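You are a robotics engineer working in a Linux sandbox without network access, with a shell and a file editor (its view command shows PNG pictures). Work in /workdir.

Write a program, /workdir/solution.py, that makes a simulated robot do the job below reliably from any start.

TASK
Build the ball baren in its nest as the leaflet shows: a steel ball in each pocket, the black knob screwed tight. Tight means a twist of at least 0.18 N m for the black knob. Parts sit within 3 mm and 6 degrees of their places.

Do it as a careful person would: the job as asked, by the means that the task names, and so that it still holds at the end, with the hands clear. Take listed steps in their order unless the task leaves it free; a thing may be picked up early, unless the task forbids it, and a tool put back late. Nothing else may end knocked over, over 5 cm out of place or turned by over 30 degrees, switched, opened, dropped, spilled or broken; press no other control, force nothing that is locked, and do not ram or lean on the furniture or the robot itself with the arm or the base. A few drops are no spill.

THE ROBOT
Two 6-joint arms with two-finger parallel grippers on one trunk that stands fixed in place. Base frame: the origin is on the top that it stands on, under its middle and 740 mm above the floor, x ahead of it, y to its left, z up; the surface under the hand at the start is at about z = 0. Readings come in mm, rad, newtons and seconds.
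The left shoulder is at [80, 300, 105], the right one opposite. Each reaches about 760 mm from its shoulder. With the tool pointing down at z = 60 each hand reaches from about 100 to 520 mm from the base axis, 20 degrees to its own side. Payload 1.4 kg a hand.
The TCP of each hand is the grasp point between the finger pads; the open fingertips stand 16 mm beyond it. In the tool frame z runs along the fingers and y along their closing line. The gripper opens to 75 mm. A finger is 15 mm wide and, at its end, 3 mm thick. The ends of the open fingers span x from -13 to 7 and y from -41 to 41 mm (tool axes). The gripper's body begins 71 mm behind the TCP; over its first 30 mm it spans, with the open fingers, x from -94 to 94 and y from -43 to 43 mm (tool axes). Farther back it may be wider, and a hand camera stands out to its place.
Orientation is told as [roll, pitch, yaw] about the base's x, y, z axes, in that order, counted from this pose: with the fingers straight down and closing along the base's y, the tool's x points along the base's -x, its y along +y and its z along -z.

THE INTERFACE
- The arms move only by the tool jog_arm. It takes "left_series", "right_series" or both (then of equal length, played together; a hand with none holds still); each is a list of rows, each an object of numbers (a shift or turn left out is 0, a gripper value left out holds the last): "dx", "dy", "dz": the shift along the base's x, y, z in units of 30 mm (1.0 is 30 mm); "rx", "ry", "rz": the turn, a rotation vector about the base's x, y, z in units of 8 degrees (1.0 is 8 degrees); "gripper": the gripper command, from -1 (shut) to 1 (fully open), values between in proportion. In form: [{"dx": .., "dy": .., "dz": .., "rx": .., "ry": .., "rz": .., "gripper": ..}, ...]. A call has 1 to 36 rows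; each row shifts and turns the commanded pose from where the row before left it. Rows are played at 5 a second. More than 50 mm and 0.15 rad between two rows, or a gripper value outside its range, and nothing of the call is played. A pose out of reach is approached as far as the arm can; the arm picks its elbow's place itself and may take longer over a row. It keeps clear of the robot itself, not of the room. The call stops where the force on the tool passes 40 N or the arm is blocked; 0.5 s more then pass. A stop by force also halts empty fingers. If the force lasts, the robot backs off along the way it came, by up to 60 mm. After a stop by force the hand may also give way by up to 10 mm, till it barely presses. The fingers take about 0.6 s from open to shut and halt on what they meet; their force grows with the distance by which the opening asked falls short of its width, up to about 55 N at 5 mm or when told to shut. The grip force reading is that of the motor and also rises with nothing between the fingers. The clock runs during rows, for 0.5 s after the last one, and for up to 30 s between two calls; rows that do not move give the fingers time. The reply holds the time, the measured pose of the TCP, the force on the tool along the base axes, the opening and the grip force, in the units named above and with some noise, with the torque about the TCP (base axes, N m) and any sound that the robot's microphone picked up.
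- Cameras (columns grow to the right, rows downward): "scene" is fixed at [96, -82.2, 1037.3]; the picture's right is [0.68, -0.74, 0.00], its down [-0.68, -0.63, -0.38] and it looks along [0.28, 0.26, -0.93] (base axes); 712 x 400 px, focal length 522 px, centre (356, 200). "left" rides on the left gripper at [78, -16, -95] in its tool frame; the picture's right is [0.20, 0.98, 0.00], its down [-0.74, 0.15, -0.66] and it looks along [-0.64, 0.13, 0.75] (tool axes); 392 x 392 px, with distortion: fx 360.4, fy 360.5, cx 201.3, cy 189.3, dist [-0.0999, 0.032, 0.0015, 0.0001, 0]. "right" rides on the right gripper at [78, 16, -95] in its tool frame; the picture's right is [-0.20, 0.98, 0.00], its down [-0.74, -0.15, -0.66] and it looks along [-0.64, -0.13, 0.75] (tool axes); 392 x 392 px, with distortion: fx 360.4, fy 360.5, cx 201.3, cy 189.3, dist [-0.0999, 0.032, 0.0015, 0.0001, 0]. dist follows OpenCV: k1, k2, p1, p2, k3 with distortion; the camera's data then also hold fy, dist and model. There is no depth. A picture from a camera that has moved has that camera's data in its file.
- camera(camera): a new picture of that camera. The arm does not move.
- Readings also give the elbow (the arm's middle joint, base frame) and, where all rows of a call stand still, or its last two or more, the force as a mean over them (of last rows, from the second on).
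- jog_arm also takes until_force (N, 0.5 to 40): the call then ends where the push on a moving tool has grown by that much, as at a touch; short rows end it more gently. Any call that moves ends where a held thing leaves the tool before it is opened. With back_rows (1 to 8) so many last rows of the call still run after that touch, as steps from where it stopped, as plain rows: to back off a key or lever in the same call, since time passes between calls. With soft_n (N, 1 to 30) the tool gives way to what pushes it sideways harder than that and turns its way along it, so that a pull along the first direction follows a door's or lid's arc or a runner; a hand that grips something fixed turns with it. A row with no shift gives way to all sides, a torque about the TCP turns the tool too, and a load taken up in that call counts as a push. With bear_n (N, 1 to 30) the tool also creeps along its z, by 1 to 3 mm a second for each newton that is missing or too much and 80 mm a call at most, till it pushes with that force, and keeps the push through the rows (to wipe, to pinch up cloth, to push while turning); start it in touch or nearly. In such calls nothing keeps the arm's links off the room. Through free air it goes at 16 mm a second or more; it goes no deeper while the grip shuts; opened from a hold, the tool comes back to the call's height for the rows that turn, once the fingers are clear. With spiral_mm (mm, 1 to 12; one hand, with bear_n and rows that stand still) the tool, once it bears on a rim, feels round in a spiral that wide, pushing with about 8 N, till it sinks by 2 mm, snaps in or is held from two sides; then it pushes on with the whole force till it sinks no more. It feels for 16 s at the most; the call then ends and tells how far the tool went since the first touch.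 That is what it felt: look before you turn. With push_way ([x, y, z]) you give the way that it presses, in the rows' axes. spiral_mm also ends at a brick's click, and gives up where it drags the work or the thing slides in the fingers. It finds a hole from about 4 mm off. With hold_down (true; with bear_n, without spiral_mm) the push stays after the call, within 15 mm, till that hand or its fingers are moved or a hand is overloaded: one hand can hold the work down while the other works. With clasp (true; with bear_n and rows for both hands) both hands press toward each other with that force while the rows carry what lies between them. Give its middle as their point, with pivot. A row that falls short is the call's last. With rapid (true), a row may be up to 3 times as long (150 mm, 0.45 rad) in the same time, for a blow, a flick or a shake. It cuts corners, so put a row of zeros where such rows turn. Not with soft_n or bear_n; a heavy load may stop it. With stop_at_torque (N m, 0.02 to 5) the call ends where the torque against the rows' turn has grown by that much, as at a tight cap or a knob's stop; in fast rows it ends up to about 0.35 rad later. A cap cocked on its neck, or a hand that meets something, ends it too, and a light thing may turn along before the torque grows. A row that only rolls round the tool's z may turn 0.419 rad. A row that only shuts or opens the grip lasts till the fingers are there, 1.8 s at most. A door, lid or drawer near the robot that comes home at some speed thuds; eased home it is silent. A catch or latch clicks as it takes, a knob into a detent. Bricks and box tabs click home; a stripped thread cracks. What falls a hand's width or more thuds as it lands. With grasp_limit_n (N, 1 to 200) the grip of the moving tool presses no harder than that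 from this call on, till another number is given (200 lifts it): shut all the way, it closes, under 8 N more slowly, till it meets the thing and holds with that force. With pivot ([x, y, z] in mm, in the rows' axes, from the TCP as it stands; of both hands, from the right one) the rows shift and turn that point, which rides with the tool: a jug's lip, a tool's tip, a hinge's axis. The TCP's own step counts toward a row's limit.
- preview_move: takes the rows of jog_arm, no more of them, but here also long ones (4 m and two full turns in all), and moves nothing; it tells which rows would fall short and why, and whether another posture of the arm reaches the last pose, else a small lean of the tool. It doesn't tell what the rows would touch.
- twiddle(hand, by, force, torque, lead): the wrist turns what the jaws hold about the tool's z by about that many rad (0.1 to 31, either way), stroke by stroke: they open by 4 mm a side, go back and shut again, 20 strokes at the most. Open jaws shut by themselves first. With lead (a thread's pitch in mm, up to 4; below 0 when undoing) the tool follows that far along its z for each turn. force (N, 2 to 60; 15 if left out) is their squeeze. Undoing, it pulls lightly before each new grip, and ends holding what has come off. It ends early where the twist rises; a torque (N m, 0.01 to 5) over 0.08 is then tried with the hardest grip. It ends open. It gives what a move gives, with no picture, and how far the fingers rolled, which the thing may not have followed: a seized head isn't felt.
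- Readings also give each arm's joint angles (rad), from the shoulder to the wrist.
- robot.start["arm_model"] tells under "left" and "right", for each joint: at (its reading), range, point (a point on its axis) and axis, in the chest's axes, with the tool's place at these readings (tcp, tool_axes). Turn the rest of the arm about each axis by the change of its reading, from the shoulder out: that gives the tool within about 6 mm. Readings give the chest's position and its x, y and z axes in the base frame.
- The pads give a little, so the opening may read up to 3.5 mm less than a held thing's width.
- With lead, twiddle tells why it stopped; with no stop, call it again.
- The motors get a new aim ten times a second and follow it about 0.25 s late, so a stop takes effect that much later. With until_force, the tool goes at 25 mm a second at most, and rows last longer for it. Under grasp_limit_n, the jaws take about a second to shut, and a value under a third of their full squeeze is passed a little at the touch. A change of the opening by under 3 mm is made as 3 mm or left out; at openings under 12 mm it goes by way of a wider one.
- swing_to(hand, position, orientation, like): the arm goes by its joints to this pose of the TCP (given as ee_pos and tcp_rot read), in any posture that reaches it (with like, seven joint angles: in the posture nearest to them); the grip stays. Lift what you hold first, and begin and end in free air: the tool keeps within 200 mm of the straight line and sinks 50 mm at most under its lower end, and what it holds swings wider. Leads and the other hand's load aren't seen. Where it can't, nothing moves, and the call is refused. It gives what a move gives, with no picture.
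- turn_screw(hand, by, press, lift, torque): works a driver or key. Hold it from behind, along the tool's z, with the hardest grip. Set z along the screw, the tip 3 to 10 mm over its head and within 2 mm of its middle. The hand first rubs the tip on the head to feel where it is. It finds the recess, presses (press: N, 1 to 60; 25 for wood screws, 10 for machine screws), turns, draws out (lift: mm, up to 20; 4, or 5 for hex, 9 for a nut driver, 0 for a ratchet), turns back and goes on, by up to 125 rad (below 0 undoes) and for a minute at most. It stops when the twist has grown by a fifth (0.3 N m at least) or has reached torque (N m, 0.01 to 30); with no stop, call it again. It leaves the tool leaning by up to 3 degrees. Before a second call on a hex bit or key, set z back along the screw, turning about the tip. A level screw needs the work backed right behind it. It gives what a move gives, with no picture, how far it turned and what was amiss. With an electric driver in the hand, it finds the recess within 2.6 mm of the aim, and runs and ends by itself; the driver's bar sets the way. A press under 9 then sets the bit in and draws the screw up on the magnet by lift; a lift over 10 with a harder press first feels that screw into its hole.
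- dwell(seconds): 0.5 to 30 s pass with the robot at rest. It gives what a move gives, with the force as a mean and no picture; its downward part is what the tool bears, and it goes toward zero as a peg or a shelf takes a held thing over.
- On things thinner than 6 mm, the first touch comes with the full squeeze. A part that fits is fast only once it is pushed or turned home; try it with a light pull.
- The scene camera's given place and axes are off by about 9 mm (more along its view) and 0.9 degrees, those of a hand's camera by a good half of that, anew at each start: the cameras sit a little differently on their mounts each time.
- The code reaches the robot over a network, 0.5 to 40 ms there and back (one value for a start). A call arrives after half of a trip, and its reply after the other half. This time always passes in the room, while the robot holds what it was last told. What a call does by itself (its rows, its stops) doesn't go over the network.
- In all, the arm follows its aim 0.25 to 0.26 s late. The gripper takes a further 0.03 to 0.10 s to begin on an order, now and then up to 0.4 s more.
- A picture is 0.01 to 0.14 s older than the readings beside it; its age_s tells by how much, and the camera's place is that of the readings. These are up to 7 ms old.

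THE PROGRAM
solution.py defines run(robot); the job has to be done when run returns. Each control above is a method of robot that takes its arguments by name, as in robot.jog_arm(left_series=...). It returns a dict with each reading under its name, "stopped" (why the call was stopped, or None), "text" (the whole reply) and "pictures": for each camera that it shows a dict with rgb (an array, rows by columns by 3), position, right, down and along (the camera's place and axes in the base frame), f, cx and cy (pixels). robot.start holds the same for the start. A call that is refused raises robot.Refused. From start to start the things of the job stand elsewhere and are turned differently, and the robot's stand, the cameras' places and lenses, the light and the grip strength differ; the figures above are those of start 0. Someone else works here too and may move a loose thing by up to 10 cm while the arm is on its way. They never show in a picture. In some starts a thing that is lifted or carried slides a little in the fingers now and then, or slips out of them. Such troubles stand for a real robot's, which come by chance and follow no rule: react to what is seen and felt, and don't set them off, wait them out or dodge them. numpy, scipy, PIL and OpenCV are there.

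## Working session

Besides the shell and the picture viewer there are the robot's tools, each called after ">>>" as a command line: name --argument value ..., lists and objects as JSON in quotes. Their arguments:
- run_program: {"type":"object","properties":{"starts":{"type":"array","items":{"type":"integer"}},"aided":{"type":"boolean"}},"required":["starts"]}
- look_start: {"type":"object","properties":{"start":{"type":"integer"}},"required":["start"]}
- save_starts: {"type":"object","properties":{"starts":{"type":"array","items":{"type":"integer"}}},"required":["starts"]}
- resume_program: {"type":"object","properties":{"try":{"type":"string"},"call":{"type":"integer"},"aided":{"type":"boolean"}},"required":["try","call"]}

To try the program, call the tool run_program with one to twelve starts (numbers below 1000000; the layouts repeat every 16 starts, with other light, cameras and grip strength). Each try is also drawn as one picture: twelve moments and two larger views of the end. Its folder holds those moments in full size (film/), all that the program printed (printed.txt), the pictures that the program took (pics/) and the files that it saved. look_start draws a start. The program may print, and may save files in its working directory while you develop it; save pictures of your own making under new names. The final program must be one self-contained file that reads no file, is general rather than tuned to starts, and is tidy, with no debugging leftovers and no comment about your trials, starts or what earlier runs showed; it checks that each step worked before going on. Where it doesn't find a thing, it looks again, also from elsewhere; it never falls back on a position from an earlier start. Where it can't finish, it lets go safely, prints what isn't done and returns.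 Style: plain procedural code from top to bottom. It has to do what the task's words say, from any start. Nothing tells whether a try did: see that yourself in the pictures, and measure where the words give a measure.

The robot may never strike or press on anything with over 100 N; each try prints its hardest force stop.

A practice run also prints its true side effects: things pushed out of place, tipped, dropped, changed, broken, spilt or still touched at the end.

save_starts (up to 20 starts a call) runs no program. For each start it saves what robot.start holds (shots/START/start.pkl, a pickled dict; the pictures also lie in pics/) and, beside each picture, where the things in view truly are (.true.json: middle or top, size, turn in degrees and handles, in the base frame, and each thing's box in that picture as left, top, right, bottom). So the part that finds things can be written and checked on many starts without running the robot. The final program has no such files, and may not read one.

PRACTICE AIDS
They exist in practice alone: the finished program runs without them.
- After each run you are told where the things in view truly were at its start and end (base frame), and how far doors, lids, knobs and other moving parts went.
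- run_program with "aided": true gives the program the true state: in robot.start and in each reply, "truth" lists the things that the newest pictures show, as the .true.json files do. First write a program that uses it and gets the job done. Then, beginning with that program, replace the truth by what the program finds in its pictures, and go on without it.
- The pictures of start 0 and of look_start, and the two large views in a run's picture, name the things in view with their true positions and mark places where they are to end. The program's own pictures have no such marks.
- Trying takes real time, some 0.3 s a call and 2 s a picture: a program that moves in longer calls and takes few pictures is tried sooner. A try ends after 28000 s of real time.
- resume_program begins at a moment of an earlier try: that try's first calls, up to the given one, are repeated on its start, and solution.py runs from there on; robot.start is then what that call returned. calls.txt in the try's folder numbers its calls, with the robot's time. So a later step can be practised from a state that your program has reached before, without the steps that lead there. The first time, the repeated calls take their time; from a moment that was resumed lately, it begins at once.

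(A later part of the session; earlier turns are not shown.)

>>> run_program --starts '[0]' --aided true

```text
start 0: the program crashed; ended at 12 s after 16 calls; force stops 0; side effects: none; picture: runs/002_start0/film.png
truly, at the start (base frame, mm): steel ball middle [224.0, 239.0, 8.0], turned -55.0 degrees; steel ball middle [290.0, 263.0, 17.0], turned -90.0 degrees; steel ball middle [322.0, 314.0, 17.0], turned -113.0 degrees; steel ball middle [251.0, 285.0, 17.0], turned 150.0 degrees; steel ball middle [323.0, 203.0, 17.0], turned -148.0 degrees; steel ball middle [373.0, 342.0, 17.0], turned 34.0 degrees; steel ball middle [374.0, 446.0, 8.0], turned -168.0 degrees; steel ball middle [392.0, 378.0, 17.0], turned 176.0 degrees; white thrust disc middle [441.0, 199.0, 16.0], turned 177.0 degrees; red cushion ring middle [432.0, 452.0, 10.0], turned 104.0 degrees; beech cover middle [446.0, -120.0, 28.0], turned -117.0 degrees; brass collar middle [215.0, -45.0, 4.0], turned 78.0 degrees; black knob middle [157.0, 135.0, 16.0], turned -71.0 degrees; yellow t-shirt middle [472.0, -397.0, 35.0], its own corners (two of the hem, then the upper outer ends) [[395.0, -404.0, 5.0], [467.0, -395.0, 6.0], [523.0, -498.0, 5.0], [418.0, -322.0, 5.0]], the middle of its top edge [558.0, -421.0, 9.0], 21% lying open; washing tub middle [470.0, -410.0, 43.0], turned -90.0 degrees; ball plate middle [350.0, 90.0, 44.0], turned -90.0 degrees
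truly, at the end (base frame, mm): steel ball middle [224.0, 239.0, 8.0], turned -55.0 degrees; steel ball middle [251.0, 285.0, 17.0], turned 150.0 degrees; steel ball middle [323.0, 203.0, 17.0], turned -148.0 degrees; steel ball middle [373.0, 342.0, 17.0], turned 34.0 degrees; steel ball middle [374.0, 446.0, 8.0], turned -168.0 degrees; steel ball middle [392.0, 378.0, 17.0], turned 176.0 degrees; white thrust disc middle [441.0, 199.0, 16.0], turned 177.0 degrees; red cushion ring middle [432.0, 452.0, 10.0], turned 104.0 degrees; beech cover middle [446.0, -120.0, 28.0], turned -117.0 degrees; brass collar middle [215.0, -45.0, 4.0], turned 78.0 degrees; black knob middle [157.0, 135.0, 16.0], turned -71.0 degrees; ball plate middle [350.0, 90.0, 44.0], turned -90.0 degrees; yellow t-shirt middle [472.0, -397.0, 35.0], its own corners (two of the hem, then the upper outer ends) [[395.0, -404.0, 5.0], [467.0, -395.0, 6.0], [523.0, -498.0, 5.0], [418.0, -322.0, 5.0]], the middle of its top edge [558.0, -421.0, 9.0], 21% lying open; baren work board middle [375.0, 90.0, 10.0], turned -90.0 degrees; washing tub middle [470.0, -410.0, 43.0], turned -90.0 degrees; ball baren leaflet middle [640.0, 115.0, 133.0], turned -87.0 degrees

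right_finger_force: 0.1
right_joint angles: [0.005, 0.433, 0.0, 1.272, 1.429, 1.562, -0.005]
right_elbow: [191.1, -299.2, 345.1]
left joints allow a turn about the tool's z of: [2.094, -2.094]
chest position: [-0.1, 0.1, 104.9]
chest axes: [[1.0, 0.0, 0.0], [0.0, 1.0, 0.0], [0.0, 0.0, 1.0]]
dict_keys(['stopped', 'text', 'time_s', 'left_ee_pos', 'left_tcp_rot', 'left_force', 'left_ft_torque', 'left_grip_width', 'left_finger_force', 'left_joint angles', 'left_elbow', 'left hand out of reach, approached as far as the arm can', 'right_ee_pos', 'right_tcp_rot', 'right_force', 'right_ft_torque', 'right_grip_width', 'right_finger_force', 'right_joint angles', 'right_elbow', "left joints allow a turn about the tool's z of", 'chest position', 'chest axes', 'truth', 'pictures'])
1.6 [400.3, 297.3, 156.0] [-0.011, -0.016, 0.012] [-6.7, 0.3, -3.3] 75.0 None []
2.4 [400.2, 297.0, 156.1] [-0.011, -0.016, 0.01] [-1.9, 0.1, -0.7] 75.0 None []
3.0 [398.9, 296.9, 155.1] [-0.011, -0.01, 0.01] [4.6, 0.1, 2.5] 75.0 None []
3.8 [397.9, 296.1, 154.5] [-0.01, -0.007, 0.009] [6.2, 0.2, 1.8] 75.0 None []
4.5 [397.4, 296.8, 155.5] [-0.01, -0.009, 0.011] [6.7, 0.0, 3.1] 75.0 None []
5.2 [395.9, 295.9, 155.1] [-0.011, -0.005, 0.007] [6.2, -0.4, 2.4] 75.0 None []
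5.9 [395.9, 295.6, 155.1] [-0.011, -0.005, 0.007] [3.8, 0.2, 0.5] 75.0 None []
6.6 [396.5, 294.8, 155.9] [-0.01, -0.009, 0.004] [-1.0, 1.1, -2.0] 75.0 None []
7.3 [396.4, 293.2, 155.7] [-0.01, -0.009, 0.0] [-0.6, 1.3, -0.9] 75.0 None []
8.0 [396.1, 293.2, 155.3] [-0.01, -0.007, 0.002] [4.7, 1.6, 2.2] 75.0 None []
8.7 [393.3, 292.6, 153.4] [-0.011, 0.003, 0.002] [5.7, 1.0, 3.3] 75.0 None []
9.4 [393.9, 292.3, 153.3] [-0.011, 0.0, 0.002] [5.0, 1.5, 2.3] 75.0 None []
10.1 [393.9, 292.5, 152.7] [-0.011, 0.002, 0.002] [6.9, 0.5, 1.9] 75.0 None []
12.0 [287.6, 84.7, 152.7] [-0.014, 0.002, -0.016] [-4.8, 2.9, -4.0] 75.0 None []
Traceback (most recent call last):
  File "solution.py", line 23, in run
    r=robot.camera(camera='left'); show(r); print(r['text']); log.append(r)
                                   ~~~~^^^
  File "solution.py", line 13, in show
    print(r['time_s'],r[h+'_ee_pos'],r[h+'_tcp_rot'],r[h+'_force'],r[h+'_grip_width'],r['stopped'],list(r.get('pictures',{})))
          ~^^^^^^^^^^
KeyError: 'time_s'
```

```bash
cd /workdir; ls -R runs | head -40; head -c 3000 runs/002_start0/printed.txt | cut -c1-700; grep -n "reach" runs/002_start0/printed.txt | cut -c1-300; cat runs/002_start0/calls.txt | cut -c1-200
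```

```text
runs:
002_start0

runs/002_start0:
calls.txt
film
film.png
pics
printed.txt
solution.py

runs/002_start0/film:
00_0s.png
01_0s.png
02_5s.png
03_5s.png
04_5s.png
05_5s.png
06_12s.png
07_12s.png
08_12s.png
09_12s.png
10_12s.png
11_12s.png

runs/002_start0/pics:
000_left.json
000_left.png
000_right.json
000_right.png
000_scene.json
000_scene.png
018_left.json
018_left.png
['.link', 'solution.py', 'printed.txt', 'pics']
dict_keys(['stopped', 'text', 'time_s', 'left_ee_pos', 'left_tcp_rot', 'left_force', 'left_ft_torque', 'left_grip_width', 'left_finger_force', 'left_joint angles', 'left_elbow', 'right_ee_pos', 'right_tcp_rot', 'right_force', 'right_ft_torque', 'right_grip_width', 'right_finger_force', 'right_joint angles', 'right_elbow', 'chest position', 'chest axes', 'truth', 'pictures', 'arm_model'])
[{'name': 'steel ball', 'centre': [224.0, 239.0, 8.0], 'size': [16.0, 16.0, 16.0], 'yaw': -55.0, 'tilt': 0, 'foot_top_z': [0.0, 16.0]}, {'name': 'steel ball', 'centre': [290.0, 263.0, 17.0], 'size': [16.0, 16.0, 16.0], 'yaw': -90.0, 'tilt': 0, 'foot_top_z': [9.0, 25.0]}, {'name': 'steel ball', 'centre': [322.0, 314.0, 17.0], 'size': [16.0, 16.0, 16.0], 'yaw': -113.0, 'tilt': 0, 'foot_top_z': [9.0, 25.0]}, {'name': 'steel ball', 'centre': [251.0, 285.0, 17.0], 'size': [16.0, 16.0, 16.0], 'yaw': 150.0, 'tilt': 0, 'foot_top_z': [9.0, 25.0]}, {'name': 'steel ball', 'centre': [323.0, 203.0, 17.0], 'size': [16.0, 16.0, 16.0], 'yaw': -148.0, 'tilt': 0, 'foot_top_z': [9.0, 25.0]}, {'name': 'steel ba
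15:left hand out of reach, approached as far as the arm can: row 1 (row 1: joint 4 at its end (1 is at the shoulder); short by 6.0 mm and 0.0 rad)
27:dict_keys(['stopped', 'text', 'time_s', 'left_ee_pos', 'left_tcp_rot', 'left_force', 'left_ft_torque', 'left_grip_width', 'left_finger_force', 'left_joint angles', 'left_elbow', 'left hand out of reach, approached as far as the arm can', 'right_ee_pos', 'right_tcp_rot', 'right_force', 'right_ft_t
1 0.7 s jog_arm
2 1.6 s jog_arm
3 2.4 s jog_arm
4 3.0 s jog_arm
5 3.8 s jog_arm
6 4.5 s jog_arm
7 5.2 s jog_arm
8 5.9 s jog_arm
9 6.6 s jog_arm
10 7.3 s jog_arm
11 8.0 s jog_arm
12 8.7 s jog_arm
13 9.4 s jog_arm
14 10.1 s jog_arm
15 12.0 s jog_arm
16 12.1 s camera
```

```bash
cd /workdir; cat > solution.py <<'EOF'
import numpy as np, pickle, os, sys, time
from scipy.spatial.transform import Rotation as Rot
R0=np.diag([-1.,1,-1])
def rot(r,h): return Rot.from_euler('xyz',r[h+'_tcp_rot']).as_matrix()@R0
def run(robot):
    log=[]
    S={'r':robot.start}
    def show(r,h='left'):
        print(r['time_s'],r[h+'_ee_pos'],r[h+'_tcp_rot'],r[h+'_force'],r[h+'_grip_width'],r['stopped'],[ (k,v) for k,v in r.items() if 'reach' in k])
    def go(h,p,eul=(0,0,0),g=None):
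        r=S['r']
        d=np.array(p)-r[h+'_ee_pos']
        w=Rot.from_matrix(Rot.from_euler('xyz',eul,degrees=True).as_matrix()@R0@rot(r,h).T).as_rotvec()
        n=int(max(1,np.ceil(np.linalg.norm(d)/25),np.ceil(np.linalg.norm(w)/0.1)))
        row=dict(zip(('dx','dy','dz','rx','ry','rz'),[float(v) for v in list(d/n/30)+list(np.degrees(w)/n/8)]))
        if g is not None: row['gripper']=g
        S['r']=robot.jog_arm(**{h+'_series':[row]*n+[{}]})
        print('go',p,eul,end=' -> '); show(S['r'],h)
    def snap(c):
        r=robot.camera(camera=c); log.append((c,S['r'],r)); return r
    go('left',(330,100,140))
    r=snap('left'); print(r['text'], r.keys())
    go('left',(340,90,100))
    snap('left')
    snap('scene')
    for g in (0.5,0,-0.5,-1):
        S['r']=robot.jog_arm(left_series=[{'gripper':g}]); show(S['r'])
        snap('left')
    go('left',(340,90,140),g=1)
    go('left',(430,200,80)); snap('left')
    go('left',(430,200,45)); snap('left')
    go('left',(400,300,100)); 
    go('left',(400,440,60)); snap('left')
    go('left',(290,263,60)); snap('left')
    go('left',(170,135,80)); snap('left')
    go('left',(300,300,130))
    go('right',(430,-120,110)); snap('right')
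    go('right',(215,-45,60)); snap('right'); snap('scene')
    r=robot.preview_move(left_series=[{'dx':5}]); print(r['text'])
    pickle.dump(log,open('log.pkl','wb'))
EOF
```

```text
(no output)
```

>>> run_program --starts '[0]' --aided true

```text
start 0: the program ran to its end; ended at 28 s after 32 calls; force stops 0; side effects: none; picture: runs/003_start0/film.png
truly, at the start (base frame, mm): steel ball middle [224.0, 239.0, 8.0], turned -55.0 degrees; steel ball middle [290.0, 263.0, 17.0], turned -90.0 degrees; steel ball middle [322.0, 314.0, 17.0], turned -113.0 degrees; steel ball middle [251.0, 285.0, 17.0], turned 150.0 degrees; steel ball middle [323.0, 203.0, 17.0], turned -148.0 degrees; steel ball middle [373.0, 342.0, 17.0], turned 34.0 degrees; steel ball middle [374.0, 446.0, 8.0], turned -168.0 degrees; steel ball middle [392.0, 378.0, 17.0], turned 176.0 degrees; white thrust disc middle [441.0, 199.0, 16.0], turned 177.0 degrees; red cushion ring middle [432.0, 452.0, 10.0], turned 104.0 degrees; beech cover middle [446.0, -120.0, 28.0], turned -117.0 degrees; brass collar middle [215.0, -45.0, 4.0], turned 78.0 degrees; black knob middle [157.0, 135.0, 16.0], turned -71.0 degrees; yellow t-shirt middle [472.0, -397.0, 35.0], its own corners (two of the hem, then the upper outer ends) [[395.0, -404.0, 5.0], [467.0, -395.0, 6.0], [523.0, -498.0, 5.0], [418.0, -322.0, 5.0]], the middle of its top edge [558.0, -421.0, 9.0], 21% lying open; washing tub middle [470.0, -410.0, 43.0], turned -90.0 degrees; ball plate middle [350.0, 90.0, 44.0], turned -90.0 degrees
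truly, at the end (base frame, mm): steel ball middle [224.0, 239.0, 8.0], turned -55.0 degrees; steel ball middle [290.0, 263.0, 17.0], turned -90.0 degrees; steel ball middle [322.0, 314.0, 17.0], turned -113.0 degrees; steel ball middle [251.0, 285.0, 17.0], turned 150.0 degrees; steel ball middle [323.0, 203.0, 17.0], turned -148.0 degrees; steel ball middle [373.0, 342.0, 17.0], turned 34.0 degrees; white thrust disc middle [441.0, 199.0, 16.0], turned 177.0 degrees; beech cover middle [446.0, -120.0, 28.0], turned -117.0 degrees; brass collar middle [215.0, -45.0, 4.0], turned 78.0 degrees; black knob middle [157.0, 135.0, 16.0], turned -71.0 degrees; ball plate middle [350.0, 90.0, 44.0], turned -90.0 degrees; baren work board middle [375.0, 90.0, 10.0], turned -90.0 degrees; ball baren leaflet middle [640.0, 115.0, 133.0], turned -87.0 degrees; yellow t-shirt middle [472.0, -397.0, 35.0], its own corners (two of the hem, then the upper outer ends) [[395.0, -404.0, 5.0], [467.0, -395.0, 6.0], [523.0, -498.0, 5.0], [418.0, -322.0, 5.0]], the middle of its top edge [558.0, -421.0, 9.0], 21% lying open; washing tub middle [470.0, -410.0, 43.0], turned -90.0 degrees
go (330, 100, 140) (0, 0, 0) -> 2.5 [329.2, 98.2, 142.2] [-0.011, -0.004, -0.011] [-5.2, 3.4, -2.9] 75.0 None []
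taken dict_keys(['stopped', 'text', 'taken', 'truth', 'pictures'])
go (340, 90, 100) (0, 0, 0) -> 3.6 [336.7, 92.3, 103.1] [0.005, 0.009, 0.0] [0.1, 0.5, 2.2] 75.0 None []
4.6 [336.9, 91.8, 102.6] [0.005, 0.009, 0.0] [-3.6, 2.9, -0.5] 56.0 None []
5.5 [336.8, 91.8, 102.7] [0.007, 0.009, 0.002] [-1.3, 1.6, -0.3] 37.0 None []
6.4 [336.6, 91.9, 102.2] [0.007, 0.01, 0.004] [0.9, 0.3, 1.7] 19.0 None []
7.4 [336.5, 91.9, 102.2] [0.009, 0.01, 0.004] [-0.5, 0.9, 0.6] 0.0 None []
go (340, 90, 140) (0, 0, 0) -> 8.5 [343.4, 88.6, 137.2] [-0.007, -0.012, 0.007] [-5.3, 4.0, -2.2] 75.0 None []
go (430, 200, 80) (0, 0, 0) -> 10.6 [428.2, 201.5, 77.7] [0.009, 0.01, 0.016] [-6.2, 1.8, -1.2] 75.0 None []
go (430, 200, 45) (0, 0, 0) -> 11.7 [432.1, 201.6, 47.2] [0.004, -0.004, -0.004] [0.0, -0.2, 2.4] 75.0 None []
go (400, 300, 100) (0, 0, 0) -> 13.4 [402.1, 298.9, 95.2] [0.005, -0.004, -0.002] [4.8, 0.1, 0.2] 75.0 None []
go (400, 440, 60) (0, 0, 0) -> 15.3 [394.6, 437.5, 62.8] [-0.003, 0.01, 0.002] [-5.9, -2.5, -1.9] 75.0 None []
go (290, 263, 60) (0, 0, 0) -> 17.8 [291.5, 264.4, 60.1] [-0.005, 0.003, -0.021] [2.9, -0.6, 0.9] 75.0 None []
go (170, 135, 80) (0, 0, 0) -> 20.2 [171.2, 132.0, 79.5] [-0.005, -0.004, -0.003] [0.8, 0.9, -1.7] 75.0 None []
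go (300, 300, 130) (0, 0, 0) -> 22.7 [301.1, 305.4, 131.4] [0.009, -0.01, 0.024] [-4.7, 0.2, -2.7] 75.0 None []
go (430, -120, 110) (0, 0, 0) -> 25.0 [428.3, -118.2, 107.9] [0.012, -0.008, 0.012] [-8.1, -2.9, -3.6] 75.0 None []
go (215, -45, 60) (0, 0, 0) -> 27.7 [214.9, -48.6, 60.9] [-0.01, 0.021, 0.0] [2.0, 2.1, -0.2] 75.0 None []
left hand would fall short: row 1 (row 1: joint 4 at its end (1 is at the shoulder); short by 11.0 mm and 0.0 rad; no clear posture reaches the last pose from here; it does with the tool turned by [0.192, -0.175, 0.0] rad about the base axes)
```

```bash
cd /workdir; ls runs/003_start0/pics/*.png; cat > dev/mont.py <<'EOF'
import sys,cv2,numpy as np
def mont(ims,out,cols=3,scale=1.0,labels=None):
    ims=[cv2.imread(i) if isinstance(i,str) else i for i in ims]
    ims=[cv2.resize(i,None,fx=scale,fy=scale,interpolation=cv2.INTER_CUBIC if scale>1 else cv2.INTER_AREA) for i in ims]
    h=max(i.shape[0] for i in ims); w=max(i.shape[1] for i in ims)
    rows=(len(ims)+cols-1)//cols
    W=np.zeros((rows*h,cols*w,3),np.uint8)
    for k,i in enumerate(ims):
        if i.ndim==2: i=cv2.cvtColor(i,cv2.COLOR_GRAY2BGR)
        i=i.copy()
        if labels: cv2.putText(i,str(labels[k]),(3,14),0,0.45,(0,255,255),1)
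        W[k//cols*h:k//cols*h+i.shape[0],k%cols*w:k%cols*w+i.shape[1]]=i
    cv2.imwrite(out,W)
if __name__=='__main__':
    mont(sys.argv[4:],sys.argv[1],int(sys.argv[2]),float(sys.argv[3]),[a.split('/')[-1][:-4] for a in sys.argv[4:]])
EOF
python3 dev/mont.py /tmp/m.png 4 1 $(ls runs/003_start0/pics/*.png | grep -v scene | grep -v 000_)
```

```text
runs/003_start0/pics/000_left.png
runs/003_start0/pics/000_right.png
runs/003_start0/pics/000_scene.png
runs/003_start0/pics/002_left.png
runs/003_start0/pics/004_left.png
runs/003_start0/pics/005_scene.png
runs/003_start0/pics/007_left.png
runs/003_start0/pics/009_left.png
runs/003_start0/pics/011_left.png
runs/003_start0/pics/013_left.png
runs/003_start0/pics/017_left.png
runs/003_start0/pics/019_left.png
runs/003_start0/pics/022_left.png
runs/003_start0/pics/025_left.png
runs/003_start0/pics/027_left.png
runs/003_start0/pics/031_right.png
runs/003_start0/pics/033_right.png
runs/003_start0/pics/034_scene.png
```

View /tmp/m.png

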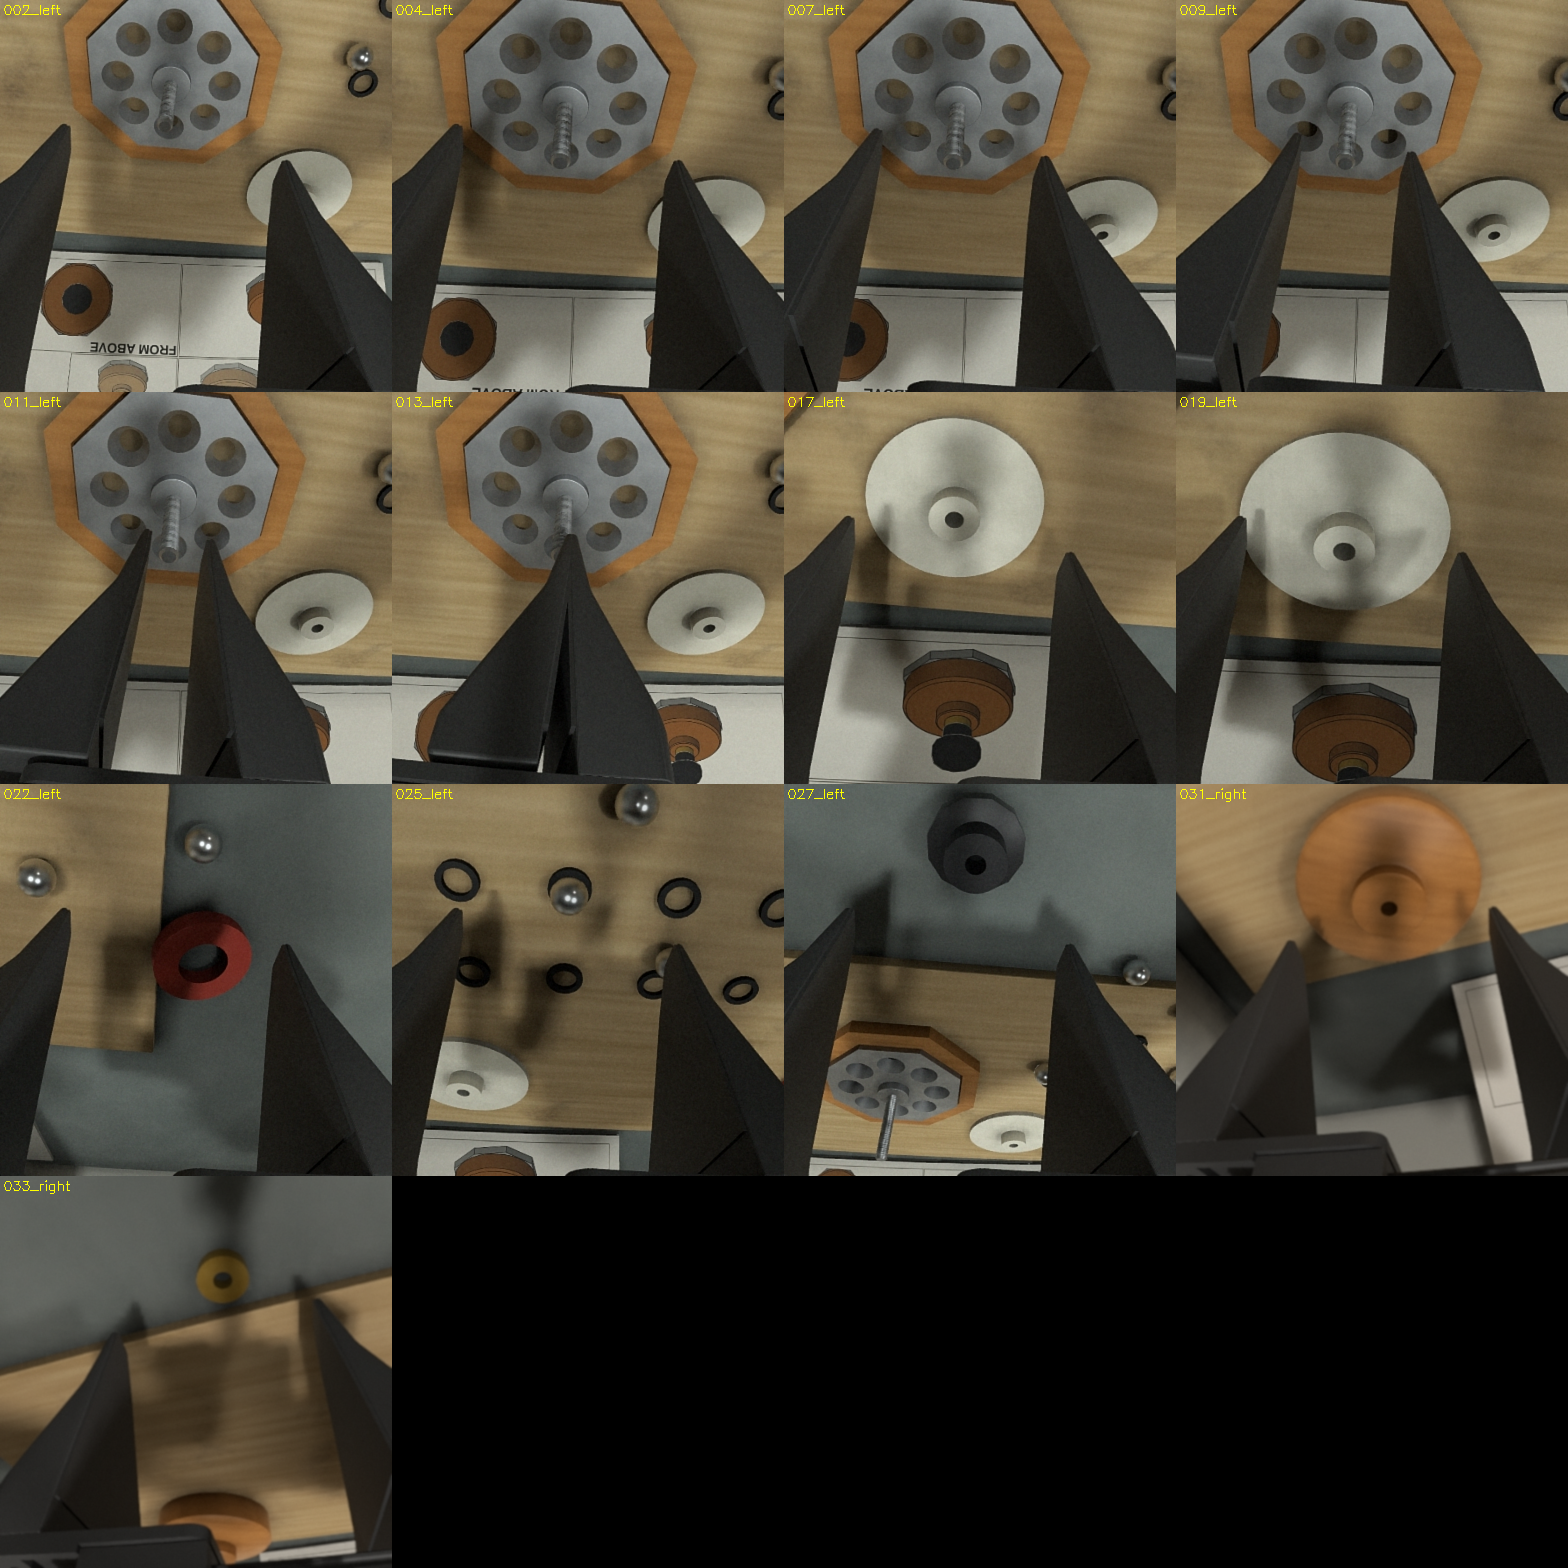

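View /workdir/runs/003_start0/film.png

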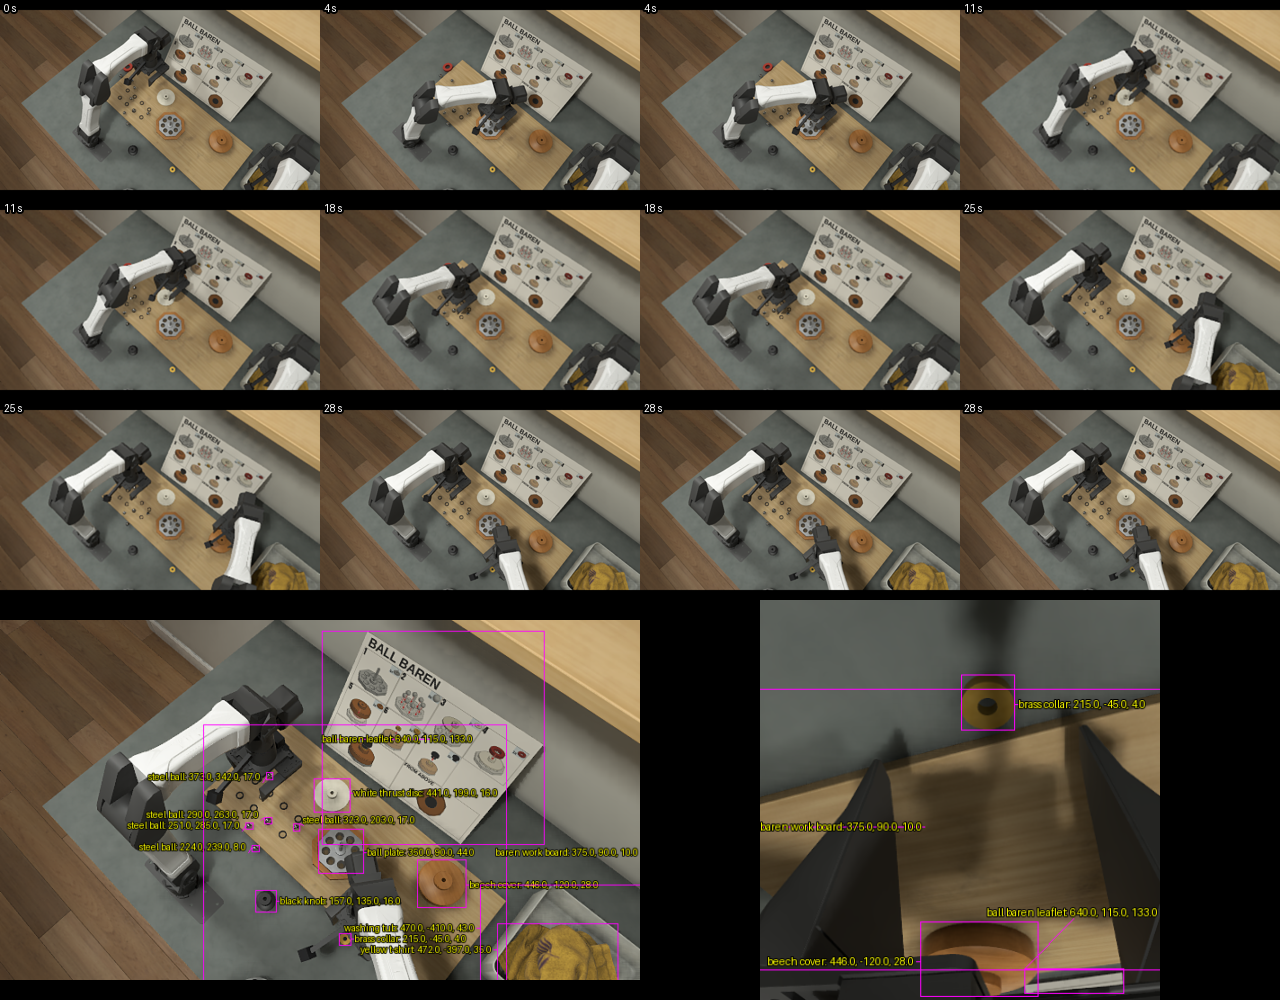

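```bash
cd /workdir; python3 -c "
import cv2,sys
sys.path.insert(0,'dev')
from mont import mont
p='runs/003_start0/pics/'
a=cv2.imread(p+'004_left.png')[0:200,40:310]
b=cv2.imread(p+'027_left.png')[200:392,10:280]
c=cv2.imread(p+'013_left.png')[110:310,40:310]
d=cv2.imread(p+'027_left.png')[0:200,60:330]
import numpy as np
g=lambda i:(255*(i/255.)**0.6).astype(np.uint8)
mont([a,b,g(c),g(d)],'/tmp/m.png',2,2.8)
"
```

```text
(no output)
```

View /tmp/m.png

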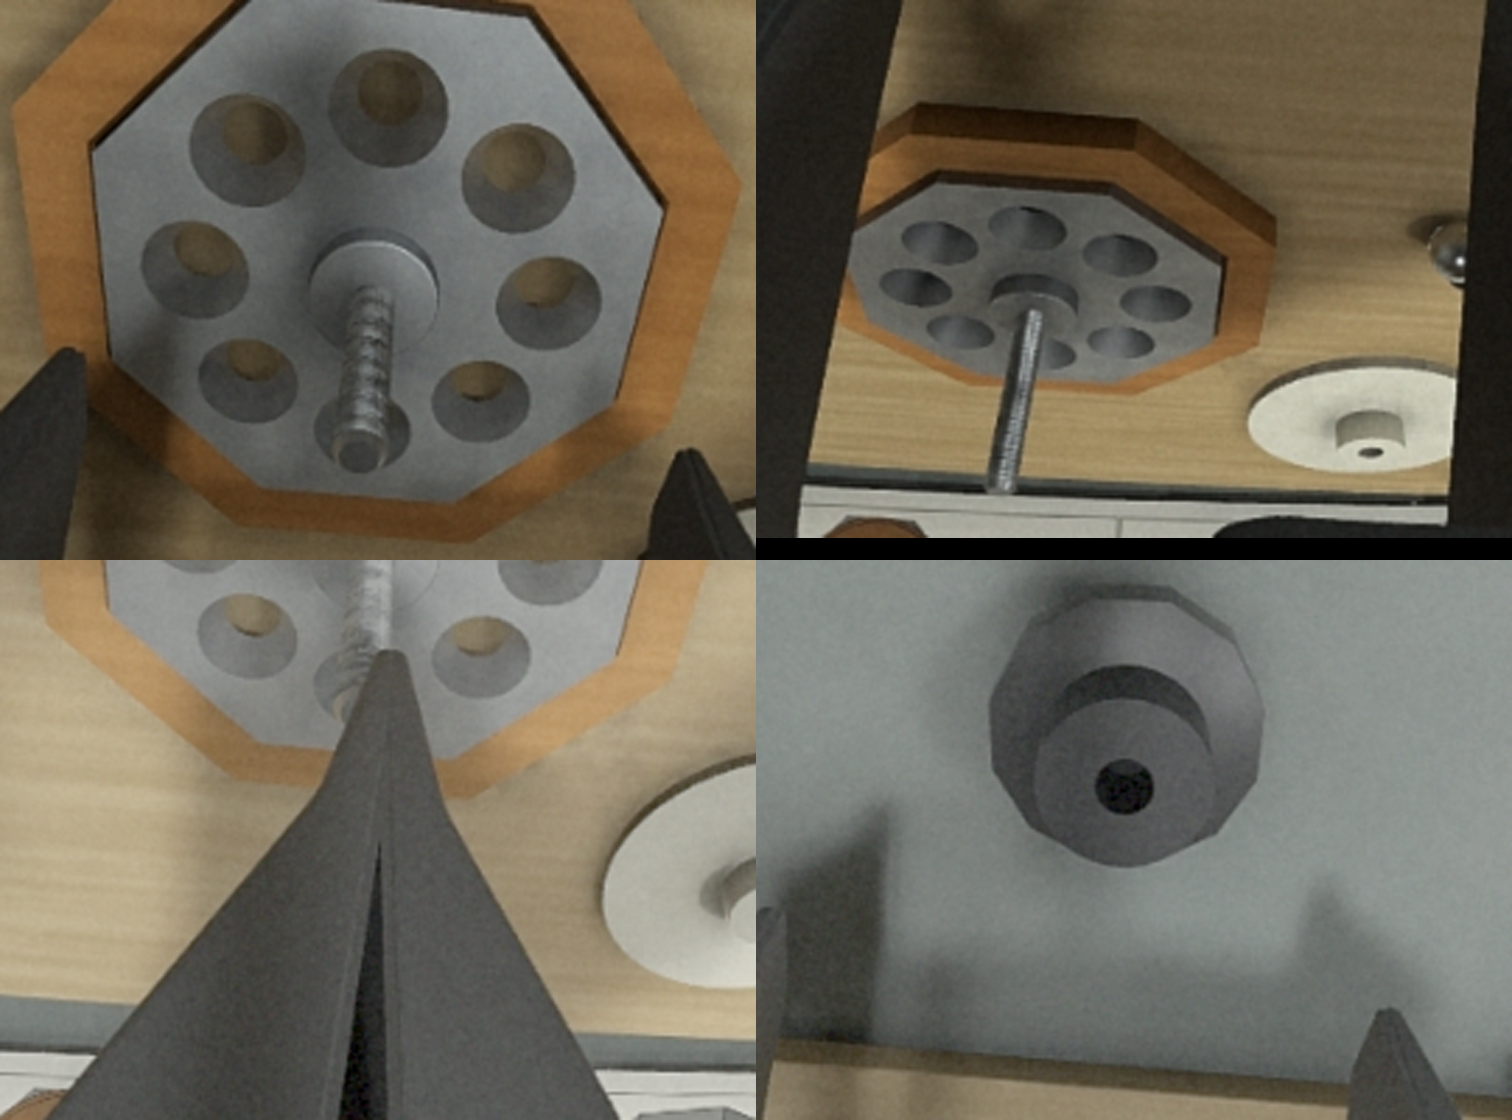

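```bash
cd /workdir; cat > dev/kin.py <<'EOF'
import numpy as np, pickle
from scipy.spatial.transform import Rotation as Rot
R0=np.diag([-1.,1,-1])
J=[0,1,3,4,5,6]
def rv(w):
    a=np.linalg.norm(w)
    if a<1e-12: return np.eye(3)
    k=np.asarray(w)/a; K=np.array([[0,-k[2],k[1]],[k[2],0,-k[0]],[-k[1],k[0],0]])
    return np.eye(3)+np.sin(a)*K+(1-np.cos(a))*K@K
def vr(R): return Rot.from_matrix(R).as_rotvec()
def T(R,p):
    M=np.eye(4); M[:3,:3]=R; M[:3,3]=p; return M
def model(start,h):
    m=start['arm_model'][h]; c=np.array(start['chest position'])
    ax=np.array(m['axis'])[J]; ax/=np.linalg.norm(ax,axis=1)[:,None]
    R=Rot.from_matrix(np.array(m['tool_axes']).T).as_matrix()
    return dict(at=np.array(m['at'])[J],range=np.array(m['range'])[J],point=np.array(m['point'])[J]+c,axis=ax,T=T(R,np.array(m['tcp'])+c))
def fk(m,q,jac=False):
    M=np.eye(4); P=[];A=[]
    for i in range(6):
        P.append(M[:3,:3]@m['point'][i]+M[:3,3]);A.append(M[:3,:3]@m['axis'][i])
        R=rv(m['axis'][i]*(q[i]-m['at'][i])); M=M@T(R,m['point'][i]-R@m['point'][i])
    M=M@m['T']
    if jac:
        P=np.array(P);A=np.array(A)
        return M,np.vstack([np.cross(A,M[:3,3]-P).T,A.T]),P,A
    return M
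def ik(m,G,q=None):
    q=m['at'].copy() if q is None else q.copy()
    for it in range(60):
        M,Jm,_,_=fk(m,q,True)
        e=np.r_[G[:3,3]-M[:3,3],200*vr(G[:3,:3]@M[:3,:3].T)]
        if np.linalg.norm(e)<0.01: break
        Jm[3:]*=200
        d=np.linalg.solve(Jm.T@Jm+25*np.eye(6),Jm.T@e)
        q=q+d*min(1,0.3/np.abs(d).max())
    return q,np.linalg.norm(e),np.minimum(q-m['range'][:,0],m['range'][:,1]-q)
def pose(p,eul=(0,0,0)): return T(Rot.from_euler('xyz',eul,degrees=True).as_matrix()@R0,p)
def read(r,h): return T(Rot.from_euler('xyz',r[h+'_tcp_rot']).as_matrix()@R0,r[h+'_ee_pos'])
def joints(r,h): return np.array(r[h+'_joint angles'])[J]
def campose(p): return T(Rot.from_matrix(np.array([p['right'],p['down'],p['along']]).T).as_matrix(),p['position'])
EOF
cat > dev/t1.py <<'EOF'
from kin import *
np.set_printoptions(precision=3,suppress=True,linewidth=160)
st=pickle.load(open('../shots/0/start.pkl','rb'))
log=pickle.load(open('../runs/003_start0/log.pkl','rb'))
for c,r,pr in log:
    if c=='scene': continue
    m=model(st,c); M=fk(m,joints(r,c)); Rd=read(r,c); C=campose(pr['pictures'][c])
    X=np.linalg.inv(Rd)@C
    print(c,M[:3,3]-Rd[:3,3],np.degrees(vr(M[:3,:3]@Rd[:3,:3].T)),X[:3,3],X[:3,2])
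m=model(st,'left')
# max z with tool down vs radial distance
for yaw in (0,-45,-90):
  for x,y in [(150,250),(200,200),(250,100),(350,90),(350,-10),(350,-110),(450,200),(500,250),(500,100),(470,-90),(150,0),(250,-100),(450,450)]:
    zs=[z for z in range(0,300,10) if (lambda o:o[1]<0.1 and o[2].min()>0.0)(ik(m,pose((x,y,z),(0,0,yaw))))]
    print(yaw,(x,y),(zs[0],zs[-1]) if zs else None,end='; ')
  print()
EOF
cd dev; python3 t1.py
```

```text
left [-0.3    0.007  0.075] [0.029 0.012 0.003] [ 77.562 -16.097 -94.34 ] [-0.645  0.134  0.753]
left [0.031 0.412 0.076] [0.068 0.02  0.005] [ 77.452 -16.328 -94.39 ] [-0.644  0.133  0.753]
left [-0.187  0.013 -0.48 ] [0.101 0.068 0.005] [ 77.45  -16.229 -94.189] [-0.644  0.134  0.753]
left [-0.087 -0.074 -0.58 ] [-0.013  0.067  0.006] [ 77.384 -15.988 -94.222] [-0.644  0.132  0.753]
left [ 0.313 -0.304 -0.372] [-0.044 -0.039 -0.109] [ 77.512 -15.935 -94.243] [-0.644  0.133  0.753]
left [ 0.191  0.192 -0.341] [ 0.001 -0.006 -0.052] [ 77.414 -15.946 -94.378] [-0.644  0.133  0.753]
left [ 0.006 -0.274  0.238] [-0.085 -0.079 -0.11 ] [ 77.524 -15.827 -94.476] [-0.645  0.132  0.753]
left [-0.21   0.066 -0.199] [-0.091  0.034  0.003] [ 77.36  -15.935 -94.075] [-0.645  0.133  0.753]
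left [-0.015  0.319  0.571] [-0.021 -0.019  0.003] [ 77.484 -15.931 -94.783] [-0.644  0.133  0.753]
left [-0.107  0.079 -0.05 ] [ 0.022 -0.015  0.003] [ 77.474 -16.098 -94.689] [-0.644  0.133  0.753]
left [-0.082  0.029 -0.31 ] [ 0.048 -0.002 -0.053] [ 77.377 -16.105 -94.231] [-0.644  0.133  0.754]
right [-0.256  0.411 -0.017] [ 0.057 -0.008  0.056] [ 77.667  16.378 -94.535] [-0.645 -0.133  0.753]
right [-0.084 -0.371  0.061] [ 0.001  0.046 -0.015] [ 77.703  16.453 -94.758] [-0.645 -0.133  0.753]
0 (150, 250) (0, 140); 0 (200, 200) (0, 170); 0 (250, 100) (0, 170); 0 (350, 90) (0, 140); 0 (350, -10) (0, 100); 0 (350, -110) None; 0 (450, 200) (0, 110); 0 (500, 250) (0, 60); 0 (500, 100) None; 0 (470, -90) None; 0 (150, 0) (0, 170); 0 (250, -100) (0, 90); 0 (450, 450) (0, 90); 
-45 (150, 250) (0, 150); -45 (200, 200) (0, 170); -45 (250, 100) (0, 170); -45 (350, 90) (0, 140); -45 (350, -10) (0, 80); -45 (350, -110) None; -45 (450, 200) (0, 110); -45 (500, 250) (0, 70); -45 (500, 100) None; -45 (470, -90) None; -45 (150, 0) (0, 160); -45 (250, -100) (0, 60); -45 (450, 450) (0, 110); 
-90 (150, 250) (0, 140); -90 (200, 200) (0, 170); -90 (250, 100) (0, 170); -90 (350, 90) (0, 150); -90 (350, -10) (0, 90); -90 (350, -110) None; -90 (450, 200) (0, 130); -90 (500, 250) (0, 100); -90 (500, 100) (0, 30); -90 (470, -90) None; -90 (150, 0) (0, 160); -90 (250, -100) (0, 60); -90 (450, 450) (0, 140); 
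```

```bash
cd /workdir; cat > solution.py <<'EOF'
import sys; sys.path.insert(0,'/workdir/dev')
from kin import *
def run(robot):
    np.set_printoptions(precision=1,suppress=True,linewidth=160)
    log=[]; st=robot.start
    S={'r':st}; cmd={h:read(st,h) for h in ('left','right')}; home=dict(cmd)
    M={h:model(st,h) for h in cmd}
    def go(h,G,g=None):
        d=G[:3,3]-cmd[h][:3,3]; w=vr(G[:3,:3]@cmd[h][:3,:3].T)
        n=int(max(1,np.ceil(np.linalg.norm(d)/25),np.ceil(np.linalg.norm(w)/0.1)))
        row=dict(zip(('dx','dy','dz','rx','ry','rz'),[float(v) for v in list(d/n/30)+list(np.degrees(w)/n/8)]))
        if g is not None: row['gripper']=g
        r=S['r']=robot.jog_arm(**{h+'_series':[row]*n+[{}]}); cmd[h]=G
        A=read(r,h)
        print(h,G[:3,3],'err',A[:3,3]-G[:3,3],np.degrees(vr(A[:3,:3]@G[:3,:3].T)),r[h+'_force'],r['stopped'],[v for k,v in r.items() if 'reach' in k])
    def snap(c):
        r=robot.camera(camera=c); log.append((c,S['r'],r,cmd[c].copy())); return r
    P=np.array([t['centre'] for t in st['truth'] if t['name']=='ball plate'][0]); P[2]=22
    rng=np.random.default_rng(1)
    for h,s in (('left',1),('right',-1)):
        X=np.linalg.inv(read(st,h))@campose(st['pictures'][h])
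        k=0
        go(h,T(cmd[h][:3,:3],[300,300*s,150]))
        while k<22:
            p=np.array([rng.uniform(140,400),P[1]+s*rng.uniform(-60,220),rng.uniform(105,190)])
            az=np.degrees(np.arctan2(p[1]-300*s,p[0]-60))
            G=T(rv([0,0,np.radians(az+rng.uniform(-50,50))])@rv([np.radians(rng.uniform(-15,15)),0,0])@rv([0,-np.radians(rng.uniform(-5,25)),0])@R0,p)
            c=np.linalg.inv(G@X)@np.r_[P,1]; u=c[:2]/c[2]*360+[200,190]
            if not(130<u[0]<250 and 70<u[1]<150 and c[2]<330): continue
            q,e,mg=ik(M[h],G)
            if e>0.1 or mg.min()<0.06: continue
            k+=1
            go(h,G); snap(h)
            if k%7==0:
                for d in ([0,0,25],[0,25*s,5],[-25,0,5]):
                    go(h,T(G[:3,:3],p+d)); go(h,G); snap(h)
        go(h,T(home[h][:3,:3],[300,300*s,150]))
    pickle.dump((st,log),open('log.pkl','wb'))
EOF
```

```text
(no output)
```

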